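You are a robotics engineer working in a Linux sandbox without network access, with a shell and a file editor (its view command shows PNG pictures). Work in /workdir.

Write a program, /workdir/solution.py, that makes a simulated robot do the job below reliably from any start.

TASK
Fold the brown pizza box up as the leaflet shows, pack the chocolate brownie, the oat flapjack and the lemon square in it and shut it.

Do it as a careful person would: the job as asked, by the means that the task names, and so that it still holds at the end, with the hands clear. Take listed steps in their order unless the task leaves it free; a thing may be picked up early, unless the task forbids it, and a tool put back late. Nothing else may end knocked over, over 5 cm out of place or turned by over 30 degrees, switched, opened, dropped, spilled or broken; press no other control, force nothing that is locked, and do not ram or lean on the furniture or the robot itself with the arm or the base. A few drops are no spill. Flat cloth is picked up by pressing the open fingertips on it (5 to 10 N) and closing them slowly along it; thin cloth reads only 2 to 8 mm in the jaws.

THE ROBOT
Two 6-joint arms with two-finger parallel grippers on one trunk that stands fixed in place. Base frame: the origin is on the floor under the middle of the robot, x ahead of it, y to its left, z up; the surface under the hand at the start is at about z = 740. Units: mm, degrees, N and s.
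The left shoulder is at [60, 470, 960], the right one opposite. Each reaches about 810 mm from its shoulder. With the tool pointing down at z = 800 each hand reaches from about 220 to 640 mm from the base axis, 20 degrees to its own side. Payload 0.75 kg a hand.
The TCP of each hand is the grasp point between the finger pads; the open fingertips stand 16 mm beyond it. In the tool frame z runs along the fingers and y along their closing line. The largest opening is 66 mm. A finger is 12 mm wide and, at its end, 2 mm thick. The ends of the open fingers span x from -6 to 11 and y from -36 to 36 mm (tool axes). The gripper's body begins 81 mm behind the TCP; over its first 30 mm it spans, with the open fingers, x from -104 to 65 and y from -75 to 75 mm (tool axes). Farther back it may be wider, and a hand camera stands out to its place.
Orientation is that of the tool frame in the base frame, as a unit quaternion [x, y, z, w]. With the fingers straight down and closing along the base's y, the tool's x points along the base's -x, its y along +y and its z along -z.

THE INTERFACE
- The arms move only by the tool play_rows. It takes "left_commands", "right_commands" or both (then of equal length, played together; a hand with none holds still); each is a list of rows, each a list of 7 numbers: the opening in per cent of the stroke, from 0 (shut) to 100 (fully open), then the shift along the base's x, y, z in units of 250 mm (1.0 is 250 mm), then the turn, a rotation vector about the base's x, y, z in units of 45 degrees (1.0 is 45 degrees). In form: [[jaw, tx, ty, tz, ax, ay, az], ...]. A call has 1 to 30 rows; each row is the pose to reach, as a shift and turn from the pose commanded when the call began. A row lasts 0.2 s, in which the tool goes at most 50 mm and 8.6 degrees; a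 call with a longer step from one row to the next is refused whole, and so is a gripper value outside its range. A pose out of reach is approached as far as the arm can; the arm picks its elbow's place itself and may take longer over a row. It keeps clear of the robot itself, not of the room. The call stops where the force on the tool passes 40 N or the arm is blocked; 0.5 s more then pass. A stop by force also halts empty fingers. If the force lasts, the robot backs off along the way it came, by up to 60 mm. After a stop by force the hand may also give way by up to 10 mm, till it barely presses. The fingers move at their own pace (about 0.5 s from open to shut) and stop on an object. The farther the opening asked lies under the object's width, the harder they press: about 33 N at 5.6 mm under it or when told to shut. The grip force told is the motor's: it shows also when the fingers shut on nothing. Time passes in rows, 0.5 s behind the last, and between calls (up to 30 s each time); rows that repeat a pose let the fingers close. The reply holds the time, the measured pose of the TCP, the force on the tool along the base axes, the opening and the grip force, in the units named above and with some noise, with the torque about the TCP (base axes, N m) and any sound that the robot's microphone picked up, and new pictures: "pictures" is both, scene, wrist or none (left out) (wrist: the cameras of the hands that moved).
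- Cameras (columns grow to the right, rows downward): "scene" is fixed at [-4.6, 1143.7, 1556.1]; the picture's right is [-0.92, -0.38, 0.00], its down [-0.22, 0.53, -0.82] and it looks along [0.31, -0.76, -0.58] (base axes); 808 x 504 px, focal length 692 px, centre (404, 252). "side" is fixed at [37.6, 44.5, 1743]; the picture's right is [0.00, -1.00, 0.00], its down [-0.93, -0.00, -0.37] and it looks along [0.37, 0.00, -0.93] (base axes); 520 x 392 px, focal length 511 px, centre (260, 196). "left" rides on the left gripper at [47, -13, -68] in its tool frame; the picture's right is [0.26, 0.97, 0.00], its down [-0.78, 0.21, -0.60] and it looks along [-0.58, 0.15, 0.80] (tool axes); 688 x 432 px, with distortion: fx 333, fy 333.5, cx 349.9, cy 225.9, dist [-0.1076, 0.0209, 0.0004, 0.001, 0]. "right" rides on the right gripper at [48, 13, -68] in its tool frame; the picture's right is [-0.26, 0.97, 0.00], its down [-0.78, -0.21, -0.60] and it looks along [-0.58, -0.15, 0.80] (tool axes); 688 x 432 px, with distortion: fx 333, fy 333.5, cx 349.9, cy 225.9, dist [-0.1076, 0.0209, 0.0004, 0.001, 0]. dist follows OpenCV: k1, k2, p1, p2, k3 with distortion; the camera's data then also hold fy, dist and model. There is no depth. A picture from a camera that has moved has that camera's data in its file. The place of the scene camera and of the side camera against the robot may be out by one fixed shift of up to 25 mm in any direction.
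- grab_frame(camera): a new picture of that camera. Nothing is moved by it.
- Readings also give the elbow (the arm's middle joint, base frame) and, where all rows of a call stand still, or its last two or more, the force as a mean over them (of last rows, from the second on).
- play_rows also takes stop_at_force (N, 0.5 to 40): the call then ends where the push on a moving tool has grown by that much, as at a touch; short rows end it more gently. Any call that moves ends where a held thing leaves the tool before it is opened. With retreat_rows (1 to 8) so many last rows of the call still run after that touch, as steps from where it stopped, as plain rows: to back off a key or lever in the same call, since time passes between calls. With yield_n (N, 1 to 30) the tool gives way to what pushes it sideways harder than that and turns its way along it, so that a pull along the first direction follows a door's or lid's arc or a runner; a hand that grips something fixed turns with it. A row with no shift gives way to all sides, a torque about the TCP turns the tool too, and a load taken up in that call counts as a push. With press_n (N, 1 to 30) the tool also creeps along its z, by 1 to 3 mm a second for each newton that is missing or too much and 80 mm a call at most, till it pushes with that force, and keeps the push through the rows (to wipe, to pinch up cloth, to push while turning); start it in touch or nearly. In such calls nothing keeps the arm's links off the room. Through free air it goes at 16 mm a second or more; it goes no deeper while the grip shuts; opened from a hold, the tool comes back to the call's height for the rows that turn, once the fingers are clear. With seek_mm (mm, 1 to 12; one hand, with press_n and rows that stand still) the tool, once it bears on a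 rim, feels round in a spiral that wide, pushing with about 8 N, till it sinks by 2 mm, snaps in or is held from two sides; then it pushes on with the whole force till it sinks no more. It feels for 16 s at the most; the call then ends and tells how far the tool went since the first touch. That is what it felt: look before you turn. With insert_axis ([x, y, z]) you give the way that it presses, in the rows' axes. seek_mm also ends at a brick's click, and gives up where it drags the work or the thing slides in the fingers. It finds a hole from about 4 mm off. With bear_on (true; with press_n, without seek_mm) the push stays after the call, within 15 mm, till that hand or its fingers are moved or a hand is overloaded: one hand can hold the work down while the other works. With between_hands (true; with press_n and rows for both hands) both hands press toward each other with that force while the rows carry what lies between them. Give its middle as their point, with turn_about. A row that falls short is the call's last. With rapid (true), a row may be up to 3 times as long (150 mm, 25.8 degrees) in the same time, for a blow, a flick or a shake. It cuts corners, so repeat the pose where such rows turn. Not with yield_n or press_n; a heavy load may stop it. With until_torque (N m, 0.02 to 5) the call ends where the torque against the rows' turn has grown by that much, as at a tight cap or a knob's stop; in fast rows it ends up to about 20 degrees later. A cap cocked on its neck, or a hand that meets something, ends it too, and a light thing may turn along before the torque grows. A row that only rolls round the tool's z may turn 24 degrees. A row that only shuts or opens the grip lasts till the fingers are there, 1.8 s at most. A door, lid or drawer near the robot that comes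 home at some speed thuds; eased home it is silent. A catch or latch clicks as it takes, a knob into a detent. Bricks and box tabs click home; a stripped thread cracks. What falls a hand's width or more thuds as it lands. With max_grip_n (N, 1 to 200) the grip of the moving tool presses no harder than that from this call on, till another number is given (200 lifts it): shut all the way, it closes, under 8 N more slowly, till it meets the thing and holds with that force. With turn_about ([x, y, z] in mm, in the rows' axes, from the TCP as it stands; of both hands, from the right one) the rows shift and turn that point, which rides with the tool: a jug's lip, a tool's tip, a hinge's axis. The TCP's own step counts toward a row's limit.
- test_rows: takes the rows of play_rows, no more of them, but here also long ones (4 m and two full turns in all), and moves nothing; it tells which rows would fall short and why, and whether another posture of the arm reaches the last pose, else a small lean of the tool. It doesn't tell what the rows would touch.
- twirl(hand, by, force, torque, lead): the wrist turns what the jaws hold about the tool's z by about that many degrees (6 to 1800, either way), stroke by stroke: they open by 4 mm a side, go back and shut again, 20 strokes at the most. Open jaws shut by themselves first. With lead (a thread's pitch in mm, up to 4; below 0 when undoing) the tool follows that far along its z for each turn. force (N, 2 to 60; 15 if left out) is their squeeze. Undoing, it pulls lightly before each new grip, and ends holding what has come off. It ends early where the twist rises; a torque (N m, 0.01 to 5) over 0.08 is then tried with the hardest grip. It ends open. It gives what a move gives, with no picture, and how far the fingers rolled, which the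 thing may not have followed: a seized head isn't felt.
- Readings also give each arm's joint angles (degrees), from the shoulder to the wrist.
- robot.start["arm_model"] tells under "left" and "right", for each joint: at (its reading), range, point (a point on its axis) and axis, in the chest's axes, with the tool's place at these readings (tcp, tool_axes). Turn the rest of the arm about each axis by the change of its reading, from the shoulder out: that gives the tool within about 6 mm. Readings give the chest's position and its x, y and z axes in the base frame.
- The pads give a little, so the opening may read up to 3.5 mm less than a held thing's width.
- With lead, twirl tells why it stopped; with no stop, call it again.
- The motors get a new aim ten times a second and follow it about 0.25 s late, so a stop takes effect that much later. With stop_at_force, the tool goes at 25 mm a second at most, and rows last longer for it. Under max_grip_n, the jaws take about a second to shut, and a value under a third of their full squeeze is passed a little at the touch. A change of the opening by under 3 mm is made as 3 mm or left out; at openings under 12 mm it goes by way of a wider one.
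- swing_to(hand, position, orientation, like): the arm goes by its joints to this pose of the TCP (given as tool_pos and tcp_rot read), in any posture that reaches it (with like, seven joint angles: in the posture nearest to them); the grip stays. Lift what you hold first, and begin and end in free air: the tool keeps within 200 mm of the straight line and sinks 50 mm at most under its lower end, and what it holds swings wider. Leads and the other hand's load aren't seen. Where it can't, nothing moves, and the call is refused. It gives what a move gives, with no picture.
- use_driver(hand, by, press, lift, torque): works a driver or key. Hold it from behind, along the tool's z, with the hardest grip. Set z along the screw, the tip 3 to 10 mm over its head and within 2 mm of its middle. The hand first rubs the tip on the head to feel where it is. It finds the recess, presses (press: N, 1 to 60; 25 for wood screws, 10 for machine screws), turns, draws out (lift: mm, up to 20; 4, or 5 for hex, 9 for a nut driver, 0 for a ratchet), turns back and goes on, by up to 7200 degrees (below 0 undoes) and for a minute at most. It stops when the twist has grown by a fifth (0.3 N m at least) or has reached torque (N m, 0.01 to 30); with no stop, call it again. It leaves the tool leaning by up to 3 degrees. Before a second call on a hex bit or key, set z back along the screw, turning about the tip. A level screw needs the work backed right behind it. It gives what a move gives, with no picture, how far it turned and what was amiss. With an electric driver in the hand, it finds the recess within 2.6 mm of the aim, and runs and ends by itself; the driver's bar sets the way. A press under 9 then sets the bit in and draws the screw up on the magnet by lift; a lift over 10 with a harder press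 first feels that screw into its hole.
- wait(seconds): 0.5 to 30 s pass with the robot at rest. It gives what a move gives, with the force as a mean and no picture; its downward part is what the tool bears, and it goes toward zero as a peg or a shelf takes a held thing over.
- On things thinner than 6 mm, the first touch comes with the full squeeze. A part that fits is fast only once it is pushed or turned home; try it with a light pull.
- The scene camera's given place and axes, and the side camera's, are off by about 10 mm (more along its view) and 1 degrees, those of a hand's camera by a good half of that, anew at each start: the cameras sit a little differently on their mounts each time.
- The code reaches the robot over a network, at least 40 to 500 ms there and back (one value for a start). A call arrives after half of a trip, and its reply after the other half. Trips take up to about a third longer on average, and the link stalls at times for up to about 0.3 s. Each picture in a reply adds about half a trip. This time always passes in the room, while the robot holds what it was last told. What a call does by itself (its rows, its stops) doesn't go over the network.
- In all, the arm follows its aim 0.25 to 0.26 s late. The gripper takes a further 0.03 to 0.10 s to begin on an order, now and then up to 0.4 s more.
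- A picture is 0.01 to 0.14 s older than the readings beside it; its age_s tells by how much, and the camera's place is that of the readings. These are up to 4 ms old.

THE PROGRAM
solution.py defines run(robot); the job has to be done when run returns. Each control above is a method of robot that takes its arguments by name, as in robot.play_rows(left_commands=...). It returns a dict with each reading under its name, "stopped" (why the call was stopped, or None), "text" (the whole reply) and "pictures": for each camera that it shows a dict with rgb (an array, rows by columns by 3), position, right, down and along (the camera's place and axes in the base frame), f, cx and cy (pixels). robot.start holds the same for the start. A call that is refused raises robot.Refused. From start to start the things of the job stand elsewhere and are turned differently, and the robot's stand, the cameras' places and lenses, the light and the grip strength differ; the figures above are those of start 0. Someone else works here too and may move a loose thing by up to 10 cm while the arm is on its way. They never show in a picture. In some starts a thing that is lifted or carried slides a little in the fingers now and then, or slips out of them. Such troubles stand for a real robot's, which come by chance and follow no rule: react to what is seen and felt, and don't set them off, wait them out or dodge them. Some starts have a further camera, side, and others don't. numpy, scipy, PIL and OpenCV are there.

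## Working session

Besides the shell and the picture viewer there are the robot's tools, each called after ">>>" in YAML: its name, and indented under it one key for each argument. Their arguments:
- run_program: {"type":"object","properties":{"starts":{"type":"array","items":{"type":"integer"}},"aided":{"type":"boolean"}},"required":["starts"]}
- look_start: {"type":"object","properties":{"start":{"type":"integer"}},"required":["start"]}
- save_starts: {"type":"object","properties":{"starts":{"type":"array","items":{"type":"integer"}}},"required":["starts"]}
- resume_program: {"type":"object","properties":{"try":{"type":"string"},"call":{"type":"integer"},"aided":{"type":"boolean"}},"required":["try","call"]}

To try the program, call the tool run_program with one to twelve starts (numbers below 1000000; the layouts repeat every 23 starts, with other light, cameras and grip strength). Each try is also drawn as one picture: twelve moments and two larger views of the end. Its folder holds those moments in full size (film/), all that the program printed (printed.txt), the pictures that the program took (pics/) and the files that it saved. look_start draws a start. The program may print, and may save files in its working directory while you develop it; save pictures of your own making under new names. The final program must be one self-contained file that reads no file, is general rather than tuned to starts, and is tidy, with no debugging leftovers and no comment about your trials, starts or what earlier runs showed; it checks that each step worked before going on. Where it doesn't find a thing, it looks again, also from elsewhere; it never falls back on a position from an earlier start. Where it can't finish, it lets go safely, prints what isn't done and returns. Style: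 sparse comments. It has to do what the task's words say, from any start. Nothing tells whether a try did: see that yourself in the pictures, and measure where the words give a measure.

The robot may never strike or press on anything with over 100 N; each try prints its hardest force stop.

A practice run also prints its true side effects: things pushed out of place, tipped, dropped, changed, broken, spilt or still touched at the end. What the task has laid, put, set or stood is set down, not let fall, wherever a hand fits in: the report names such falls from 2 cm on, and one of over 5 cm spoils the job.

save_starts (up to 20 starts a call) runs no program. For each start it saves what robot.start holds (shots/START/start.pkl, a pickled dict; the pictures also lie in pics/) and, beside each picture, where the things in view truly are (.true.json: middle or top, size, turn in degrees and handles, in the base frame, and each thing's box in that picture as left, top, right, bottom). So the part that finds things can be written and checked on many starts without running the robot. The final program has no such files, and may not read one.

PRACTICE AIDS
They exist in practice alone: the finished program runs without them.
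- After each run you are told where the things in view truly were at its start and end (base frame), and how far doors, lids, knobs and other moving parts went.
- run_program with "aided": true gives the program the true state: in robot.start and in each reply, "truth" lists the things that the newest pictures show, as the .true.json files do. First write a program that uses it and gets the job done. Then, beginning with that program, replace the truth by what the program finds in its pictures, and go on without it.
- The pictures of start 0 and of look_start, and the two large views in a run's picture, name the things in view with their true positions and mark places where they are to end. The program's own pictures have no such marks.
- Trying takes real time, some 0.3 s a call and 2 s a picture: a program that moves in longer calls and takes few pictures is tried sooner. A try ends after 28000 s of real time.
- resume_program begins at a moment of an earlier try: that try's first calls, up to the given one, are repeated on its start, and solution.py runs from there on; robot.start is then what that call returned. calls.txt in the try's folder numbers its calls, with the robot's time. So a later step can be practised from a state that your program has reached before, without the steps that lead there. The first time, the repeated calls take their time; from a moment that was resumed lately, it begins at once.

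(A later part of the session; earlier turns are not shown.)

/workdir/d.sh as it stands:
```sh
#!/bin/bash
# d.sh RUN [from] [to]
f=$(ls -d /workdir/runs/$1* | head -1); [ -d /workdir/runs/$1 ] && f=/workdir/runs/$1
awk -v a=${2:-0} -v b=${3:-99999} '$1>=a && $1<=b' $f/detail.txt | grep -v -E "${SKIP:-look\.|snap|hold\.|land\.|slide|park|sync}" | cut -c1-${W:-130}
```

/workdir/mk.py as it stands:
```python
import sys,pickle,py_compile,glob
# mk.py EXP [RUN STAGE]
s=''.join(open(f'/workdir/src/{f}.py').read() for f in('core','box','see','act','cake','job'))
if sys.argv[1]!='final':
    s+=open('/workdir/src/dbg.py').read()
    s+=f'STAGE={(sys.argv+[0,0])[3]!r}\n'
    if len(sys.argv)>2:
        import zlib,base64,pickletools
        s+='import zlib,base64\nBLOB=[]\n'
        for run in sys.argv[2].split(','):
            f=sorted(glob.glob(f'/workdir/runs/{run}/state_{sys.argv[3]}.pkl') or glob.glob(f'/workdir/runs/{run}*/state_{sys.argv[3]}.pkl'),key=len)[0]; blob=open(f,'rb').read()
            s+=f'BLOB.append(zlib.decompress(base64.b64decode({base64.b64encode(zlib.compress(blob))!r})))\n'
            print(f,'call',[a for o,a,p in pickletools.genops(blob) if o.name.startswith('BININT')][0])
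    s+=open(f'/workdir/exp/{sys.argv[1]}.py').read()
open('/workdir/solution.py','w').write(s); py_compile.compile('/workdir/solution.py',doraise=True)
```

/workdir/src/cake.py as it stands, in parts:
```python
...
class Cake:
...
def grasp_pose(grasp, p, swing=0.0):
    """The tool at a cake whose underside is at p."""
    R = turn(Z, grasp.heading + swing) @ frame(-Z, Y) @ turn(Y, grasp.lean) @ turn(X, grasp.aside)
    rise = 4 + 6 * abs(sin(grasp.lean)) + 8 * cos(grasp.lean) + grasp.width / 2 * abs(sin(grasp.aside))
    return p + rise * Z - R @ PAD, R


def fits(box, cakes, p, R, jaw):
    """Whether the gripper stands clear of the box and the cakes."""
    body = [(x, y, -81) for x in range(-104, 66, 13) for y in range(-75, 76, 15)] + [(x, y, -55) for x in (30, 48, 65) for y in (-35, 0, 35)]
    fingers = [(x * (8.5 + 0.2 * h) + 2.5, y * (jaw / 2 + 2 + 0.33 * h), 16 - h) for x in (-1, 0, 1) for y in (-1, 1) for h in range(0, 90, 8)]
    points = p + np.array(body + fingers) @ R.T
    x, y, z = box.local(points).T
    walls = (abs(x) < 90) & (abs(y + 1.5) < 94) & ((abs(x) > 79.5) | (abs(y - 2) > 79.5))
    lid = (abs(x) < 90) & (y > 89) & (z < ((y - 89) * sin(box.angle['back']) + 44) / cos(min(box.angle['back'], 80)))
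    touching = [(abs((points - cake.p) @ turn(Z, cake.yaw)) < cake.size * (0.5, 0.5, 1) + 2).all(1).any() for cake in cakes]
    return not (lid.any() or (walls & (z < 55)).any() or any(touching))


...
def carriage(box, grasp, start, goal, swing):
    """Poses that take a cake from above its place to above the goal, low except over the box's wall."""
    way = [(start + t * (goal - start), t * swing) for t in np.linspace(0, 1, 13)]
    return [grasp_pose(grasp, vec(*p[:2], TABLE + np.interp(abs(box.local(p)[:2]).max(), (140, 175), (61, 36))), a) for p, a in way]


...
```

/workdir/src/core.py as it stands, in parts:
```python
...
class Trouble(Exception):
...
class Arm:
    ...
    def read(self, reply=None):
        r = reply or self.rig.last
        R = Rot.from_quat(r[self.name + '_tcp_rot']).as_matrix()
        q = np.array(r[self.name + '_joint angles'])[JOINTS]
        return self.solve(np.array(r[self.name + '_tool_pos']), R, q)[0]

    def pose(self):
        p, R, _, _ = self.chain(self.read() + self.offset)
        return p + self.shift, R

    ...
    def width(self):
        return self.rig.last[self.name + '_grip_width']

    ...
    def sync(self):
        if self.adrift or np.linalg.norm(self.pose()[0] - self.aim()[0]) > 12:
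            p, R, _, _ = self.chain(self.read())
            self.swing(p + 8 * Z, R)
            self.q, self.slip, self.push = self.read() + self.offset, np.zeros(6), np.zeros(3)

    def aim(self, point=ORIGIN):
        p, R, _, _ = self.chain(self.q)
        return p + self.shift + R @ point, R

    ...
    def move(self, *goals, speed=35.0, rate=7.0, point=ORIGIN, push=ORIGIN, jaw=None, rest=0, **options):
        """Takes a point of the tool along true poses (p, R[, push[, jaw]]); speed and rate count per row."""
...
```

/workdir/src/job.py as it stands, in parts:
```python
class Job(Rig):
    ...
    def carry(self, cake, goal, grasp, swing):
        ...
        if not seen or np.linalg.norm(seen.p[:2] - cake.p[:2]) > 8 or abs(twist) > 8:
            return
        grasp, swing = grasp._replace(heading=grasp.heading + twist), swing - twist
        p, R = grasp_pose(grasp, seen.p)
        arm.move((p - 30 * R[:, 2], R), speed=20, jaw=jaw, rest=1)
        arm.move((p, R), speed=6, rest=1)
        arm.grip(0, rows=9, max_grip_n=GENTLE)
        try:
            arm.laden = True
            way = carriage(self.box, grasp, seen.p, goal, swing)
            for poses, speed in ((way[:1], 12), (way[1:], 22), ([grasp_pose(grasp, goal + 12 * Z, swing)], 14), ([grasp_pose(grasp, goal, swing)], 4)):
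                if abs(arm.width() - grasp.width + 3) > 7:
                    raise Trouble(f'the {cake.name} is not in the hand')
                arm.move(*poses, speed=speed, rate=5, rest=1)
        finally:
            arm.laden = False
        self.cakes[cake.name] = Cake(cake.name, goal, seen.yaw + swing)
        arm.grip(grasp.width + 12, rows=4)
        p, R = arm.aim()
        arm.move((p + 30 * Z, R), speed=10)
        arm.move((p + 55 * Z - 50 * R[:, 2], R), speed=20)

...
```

```bash
cd /workdir; SKIP='snap|hold\.|park|sync|gaze|slide\.(move|go)|withdraw|hover|land\.|leave|touch|stroke\.(move|grip)|stroke\.rock|sweep\.move|bend\.move' W=120 ./d.sh 094_start4 362 600 | head -90
```

```text
362 see2 True 411,136,11 FW=90(89)
362 == double_wall box 411,136,11 LS=89 RS=89 FW=90 WT=90 IW=90 LFE=91 RFE=88 LBE=92 RBE=89
372 see2 True 421,151,-9 
374 see1 True 422,152,-9 
378 stroke.roll.move l[-91 253   2] F[-7  0 16] w55/7 LW=1
381 stroke.roll.move l[-85 253  18] F[-10   0  20] w44/4 T 418,155,-9 LW=50
384 see1 True 424,151,-10 LW=22(23)
389 stroke.roll.move l[-87 251  15] F[-6 -1 16] w33/16 T 422,153,-10 LW=65
392 see1 True 427,150,-10 LW=31(31)
397 stroke.roll.move l[-86 252   6] F[-9 -1  8] w3/21 T 419,155,-10 LW=120
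400 see1 True 425,152,-9 LW=62(62)
404 sweep.rock.move l[-50 251   7] F[ 0  1 18] w16/0 T 422,155,-9 LW=157
405 fold.sweep.wait
406 sweep.rock.move l[-70 252   9] F[ 8  0 -3] w66/0 T 427,154,-9 LW=94
408 see1 True 431,151,-10 LW=92(94)
418 see2 True 431,149,-0 
420 see1 True 431,150,-0 
424 stroke.roll.move l[ 92 219   3] F[10 -4  6] w57/9 RW=2
427 stroke.roll.move l[ 70 219   7] F[0 0 2] w5/0 T 432,154,0 RW=0
430 see1 None 431,150,-0 RW=0(0)
432 see2 True 433,150,-1 RW=0(0)
433 fold.peek.go l[ 97 218 118] F[-10   3  -1] w66/0
437 stroke.roll.move l[ 91 217   3] F[10 -3  8] w56/8 RW=2
440 stroke.roll.move l[ 83 217  17] F[ 7 -2 10] w42/0 T 428,153,0 RW=22
443 see1 None 433,150,-1 RW=0(20)
445 see2 True 431,150,-0 RW=20(20)
446 fold.peek.go l[105 216 117] F[-10   2   0] w64/0
452 stroke.roll.move l[ 85 218  17] F[ 4 -1 13] w32/15 T 427,152,2 RW=62
455 see1 None 431,150,-0 RW=20(28)
457 see2 True 430,149,1 RW=29(28)
458 fold.peek.go l[107 216 117] F[-10   2   1] w66/0
463 stroke.roll.move l[ 86 217  17] F[ 1  0 20] w25/15 T 428,151,2 RW=78
466 see1 None 430,149,1 RW=29(31)
468 see2 True 431,148,2 RW=32(31)
469 fold.peek.go l[103 214 119] F[-10   2  -1] w66/0
474 stroke.roll.move l[ 77 218   5] F[ 0  0 12] w2/17 T 433,152,4 RW=125
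477 see1 None 431,148,2 RW=32(66)
479 see2 True 435,149,3 RW=67(66)
480 fold.peek.go l[102 214 116] F[-9  3  0] w66/0
484 sweep.rock.move l[ 46 218   8] F[-1  0  8] w15/0 T 428,152,4 RW=161
485 fold.sweep.wait
486 sweep.rock.move l[ 70 218  10] F[-6  4  3] w66/0 T 427,152,4 RW=96
488 see1 True 430,148,3 RW=97(96)
490 see1 True 430,148,3 
495 stroke.roll.move l[ -1 316   2] F[4 0 9] w56/9 FL=2
498 stroke.roll.move l[ -1 311  17] F[-4  4 22] w43/5 T 427,149,4 FL=49
501 see1 None 430,148,3 FL=0(21)
503 see2 True 432,139,3 FL=13(21)
504 fold.peek.go l[ -2 336 119] F[-6  0  2] w66/0
510 stroke.roll.move l[ -1 311  14] F[-2  1 18] w40/6 T 428,142,4 FL=65
513 see1 None 432,139,3 FL=13(31) RBE=93(89)
515 see2 True 432,132,4 FL=29(31) RBE=93(89)
516 fold.peek.go l[  1 332 117] F[-6  0  1] w66/0
521 stroke.roll.move l[ -1 306   4] F[-2 -1  6] w2/33 FL=103
524 see1 None 432,132,4 FL=29(51) RBE=93(89)
526 see2 True 431,134,3 FL=52(51) RBE=94(89)
527 fold.peek.go l[  0 325 119] F[-6  1  0] w66/0
527 == lid_edges box 431,134,3 LS=89 RS=92(89) FW=89 WT=90 IW=90 FL=52 LW=91(94) RW=98 LFE=91 RFE=88 LBE=89 RBE=94(89)
531 back_wall.lift_lid.go l[-78 246  83] F[0 0 2] w28/0 T 427,137,4
532 back_wall.lift_lid.move l[-78 247  14] F[-4 -1  3] w28/0
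533 back_wall.lift_lid.grip l[-77 248  13] F[1 1 2] w2/17 T 427,137,3 LW=97
534 back_wall.lift_lid.move l[-78 116 158] F[-7  9  3] w2/18 LID=11 LW=98
535 back_wall.lift_lid.wait
536 back_wall.lift_lid.move l[-77 219  91] F[0 1 6] w2/17 LID=5 LW=97
537 back_wall.lift_lid.grip l[-77 220  91] F[1 1 0] w28/0 LID=-1 LW=94
538 back_wall.lift_lid.move l[-74 236 144] F[ 0 -1 -6] w28/0
545 see2 True 430,132,2 BW=26(26) LID=-1(-1)
549 back_wall.push_lid.go l[-17 295 180] F[-7 -3 -1] w0/14
550 back_wall.push_lid.go l[  1 327 180] F[-7 -3  0] w0/14
551 back_wall.push_lid.move l[  2 294  53] F[1 0 4] w0/15
552 back_wall.push_lid.move l[ -3 252 107] F[ 3  0 -6] w0/15 LID=0
553 back_wall.push_lid.move l[  2  84 125] F[-4  3  2] w0/15 BW=90 LID=6
554 back_wall.wait RBE=90
555 back_wall.move l[  1 297 233] F[ 1  1 -4] w0/14 LID=-0
562 see2 True 430,132,3 BW=40(41) LID=1(-0)
562 == back_wall box 430,132,3 LS=89 RS=91 FW=89 WT=90 IW=90 BW=40 LID=1 FL=51 LW=93 RW=96 LFE=91 RFE=88 LBE=89 RBE=93(9
565 spot chocolate brownie 170 None
565 spot oat flapjack 170 err [-0.7 -6.4] z8 -0.0 0.88
565 spot lemon square 170 err [-1.9 -6. ] z8 0.0 1.00
567 spot oat flapjack 12 err [-2.6 -6.2] z8 0.1 1.00
569 spot lemon square 12 err [ 1.  -3.5] z0 -0.1 1.00
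572 spot chocolate brownie 170 err [-2.5 -6.5] z8 4.3 0.89
574 spot chocolate brownie 12 err [-3.4 -7.3] z8 0.2 1.00
584 see2 True 414,1,1 
587 spot chocolate brownie 170 err [-3.2 -7.6] z8 -0.2 1.00
589 spot chocolate brownie 12 err [-3.7 -6.9] z8 0.0 1.00
589 carry chocolate brownie [ 651.3 -211.9  748. ] right -25 0 [39.5 44.5] 59
591 carry.carry.go r[ 180 -204  101] F[3 2 2] w66/0
592 carry.carry.move r[ 179 -205   99] F[2 2 2] w66/0
593 spot chocolate brownie 12 err [-4.  -5.7] z8 -0.0 1.00
```

```bash
cd /workdir; SKIP='snap|hold\.|park|sync|gaze|slide\.(move|go)|hover|land\.|leave|touch' W=130 ./d.sh 094_start4 593 800 | head -70
```

```text
593 spot chocolate brownie 12 err [-4.  -5.7] z8 -0.0 1.00
594 carry.carry.move r[ 225 -216   39] F[-13  -6   1] w66/0
595 carry.carry.move r[ 236 -216   13] F[-9 -5  4] w66/0
596 carry.carry.grip r[ 238 -216   12] F[3 2 3] w43/2 brow[ 656 -203  758]80
597 carry.carry.move r[ 237 -218   40] F[ 9  4 -4] w43/1 brow[ 655 -205  785]79t1
598 carry.carry.move r[40 46 63] F[-10 -13   1] w43/2 brow[40 44 62]139t1
599 carry.carry.move r[39 46 15] F[-3 -6  3] w43/3 brow[39 44 14]139
600 carry.carry.move r[40 47  8] F[ -9 -11   7] w43/2 brow[39 44 13]139
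601 carry.carry.grip r[40 47  5] F[-8 -8  3] w58/0
602 carry.carry.move r[40 45 32] F[ 4  5 -6] w58/0
603 carry.carry.move r[ 27  31 108] F[10 12 -2] w58/0
608 see2 True 414,1,1 
611 spot chocolate brownie 170 err [ 2.2 -5.4] z3 -0.1 0.96
613 spot chocolate brownie 12 err [ 1.9 -4.8] z3 0.6 0.96
616 spot oat flapjack 170 err [-1.6 -6.9] z8 -0.0 1.00
618 spot oat flapjack 12 err [-2.8 -6.6] z8 0.3 1.00
618 carry oat flapjack [ 575.2 -188.6  748. ] right 0 0 [-33.1   4.5] 27
619 the right hand cannot reach [ 579. -179.  873.]; trying again
621 retire.withdraw.move r[ 120 -219  147] F[-12  -5  -2] w66/0
622 retire.withdraw.move r[ 120 -224  185] F[ 2  2 -4] w66/0
623 retire.withdraw.move r[ 120 -224  185] F[ 2  1 -4] w66/0
628 see2 True 414,1,1 
631 spot chocolate brownie 170 err [ 2.  -5.4] z3 -2.2 0.96
631 spot oat flapjack 170 err [  2.7 -10.2] z8 5.9 0.83
631 spot lemon square 170 None
633 spot chocolate brownie 12 err [ 2.  -4.9] z3 -0.5 0.96
635 spot oat flapjack 12 err [ 1.4 -8.2] z8 6.8 0.88
638 spot lemon square 170 err [-2.8 -5.6] z8 -0.4 1.00
640 spot lemon square 12 err [-2.5 -5.3] z8 -0.2 1.00
643 spot chocolate brownie 170 err [ 2.  -5.1] z3 0.2 0.96
645 spot chocolate brownie 12 err [ 1.6 -4.9] z3 -1.0 0.96
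648 spot oat flapjack 170 err [-2.7 -7.3] z8 0.2 1.00
650 spot oat flapjack 12 err [-2.9 -6.8] z8 0.3 1.00
650 carry oat flapjack [ 575.1 -188.8  748. ] right 0 0 [-33.1   4.5] 27
652 carry.carry.go r[ 162 -181  114] F[-12  -7  -1] w66/0
653 carry.carry.move r[ 163 -180  113] F[6 3 2] w66/0
654 spot oat flapjack 12 err [ 3.6 -3.8] z8 -0.1 1.00
655 carry.carry.move r[ 165 -190   40] F[1 0 3] w53/0
656 carry.carry.move r[ 164 -190   10] F[2 1 3] w53/0
657 carry.carry.grip r[ 162 -190    6] F[-8 -4  3] w29/5 flap[ 580 -182  757]70 squa[ 503 -159  757]76
658 carry.carry.move r[ 164 -191   35] F[ 3  2 -6] w29/5 flap[ 582 -183  786]69
659 carry.carry.move r[-34   4  62] F[-4 -5  1] w29/5 flap[-33   1  72]97
660 carry.carry.move r[-35   4  17] F[-2 -2  2] w29/5 flap[-34   0  26]97
661 carry.carry.move r[-34   5   5] F[1 2 3] w29/4 flap[-34   1  15]97
662 carry.carry.grip r[-35   3   3] F[-5 -7  4] w46/0 flap[-34   1  12]97
663 carry.carry.move r[-33   5  36] F[ 5  8 -5] w46/0
664 carry.carry.move r[-33   4 109] F[ 1  1 -4] w46/0
669 see2 True 414,1,1 
672 spot oat flapjack 170 err [ 3.3 -5.7] z3 -0.4 1.00
674 spot oat flapjack 12 err [ 2.5 -5.3] z3 -0.3 1.00
677 spot lemon square 170 err [-1.4 -5.6] z8 0.5 1.00
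679 spot lemon square 12 err [-2.3 -5.5] z8 -0.2 1.00
679 carry lemon square [ 500.7 -164.5  748. ] right 0 0 [ 37.6 -33.6] 13
681 carry.carry.go r[  87 -155  115] F[-11  -9   0] w66/0
682 carry.carry.move r[  87 -155  115] F[-10  -8   0] w66/0
683 spot lemon square 12 err [ 0.1 -4.5] z8 -0.2 1.00
684 carry.carry.move r[  88 -167   40] F[2 1 3] w60/0
685 carry.carry.move r[  86 -168   10] F[ 0 -1  3] w60/0
686 carry.carry.grip r[  85 -169    7] F[-7 -4  3] w39/2
687 carry.carry.move r[  86 -169   42] F[ 1  0 -7] w39/2 squa[ 504 -159  792]76
688 carry.carry.move r[ 37 -34  62] F[-12 -13   1] w39/2 squa[ 37 -33  72]90t1
689 carry.carry.move r[ 37 -34  15] F[2 3 2] w39/2 squa[ 37 -33  25]90
690 carry.carry.move r[ 36 -34   5] F[2 2 2] w39/2 squa[ 37 -33  15]90
691 carry.carry.grip r[ 36 -34   2] F[4 4 5] w52/0 T 414,6,2 flap[-35   0  12]97 squa[ 36 -33  12]90
692 carry.carry.move r[ 36 -35  32] F[ 1  2 -5] w52/0 T 413,5,1 brow[39 45 13]139 flap[-34   1  12]97 squa[ 37 -32  12]90
693 carry.carry.move r[ 37 -34 107] F[ 4  3 -4] w52/0
698 see2 True 414,1,1 
701 spot lemon square 170 err [ 2.  -6.6] z3 -0.3 1.00
703 spot lemon square 12 err [ 1.8 -6.2] z3 -0.4 1.00
703 == pack box 414,1,1 LS=90 RS=90 FW=89 WT=90 IW=90 BW=38 FL=51 LW=93 RW=95 LFE=91 RFE=88 LBE=89 RBE=92
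```

```bash
cd /workdir; python3 - <<'E'
s=open('src/job.py').read()
a=s.index("        try:\n            arm.laden = True"); b=s.index("        self.cakes[cake.name] = Cake(cake.name, goal")
new='''        way, arm.laden = carriage(self.box, grasp, seen.p, goal, swing), True
        try:
            for poses, speed in ((way[:1], 12), (way[1:], 22), ([grasp_pose(grasp, goal + 12 * Z, swing)], 14), ([grasp_pose(grasp, goal, swing)], 4)):
                if not holds(grasp):
                    raise Trouble(f'the {cake.name} is not in the hand')
                arm.move(*poses, speed=speed, rate=5, rest=1)
        except Trouble:
            if holds(grasp):
                arm.sync()
                arm.move(*way[np.argmin([np.linalg.norm(pose[0] - arm.aim()[0]) for pose in way])::-1], (p, R), speed=8, rate=4, rest=1)
            raise
        finally:
            arm.laden = False
'''
s=s[:a]+new+s[b:]
open('src/job.py','w').write(s)
s=open('src/cake.py').read()
s=s.replace('''def fits(box, cakes''','''def holds(grasp):
    return abs(grasp.arm.width() - grasp.width + 3) < 7


def fits(box, cakes''')
open('src/cake.py','w').write(s)
E
python3 mk.py b
```

```text
(no output)
```

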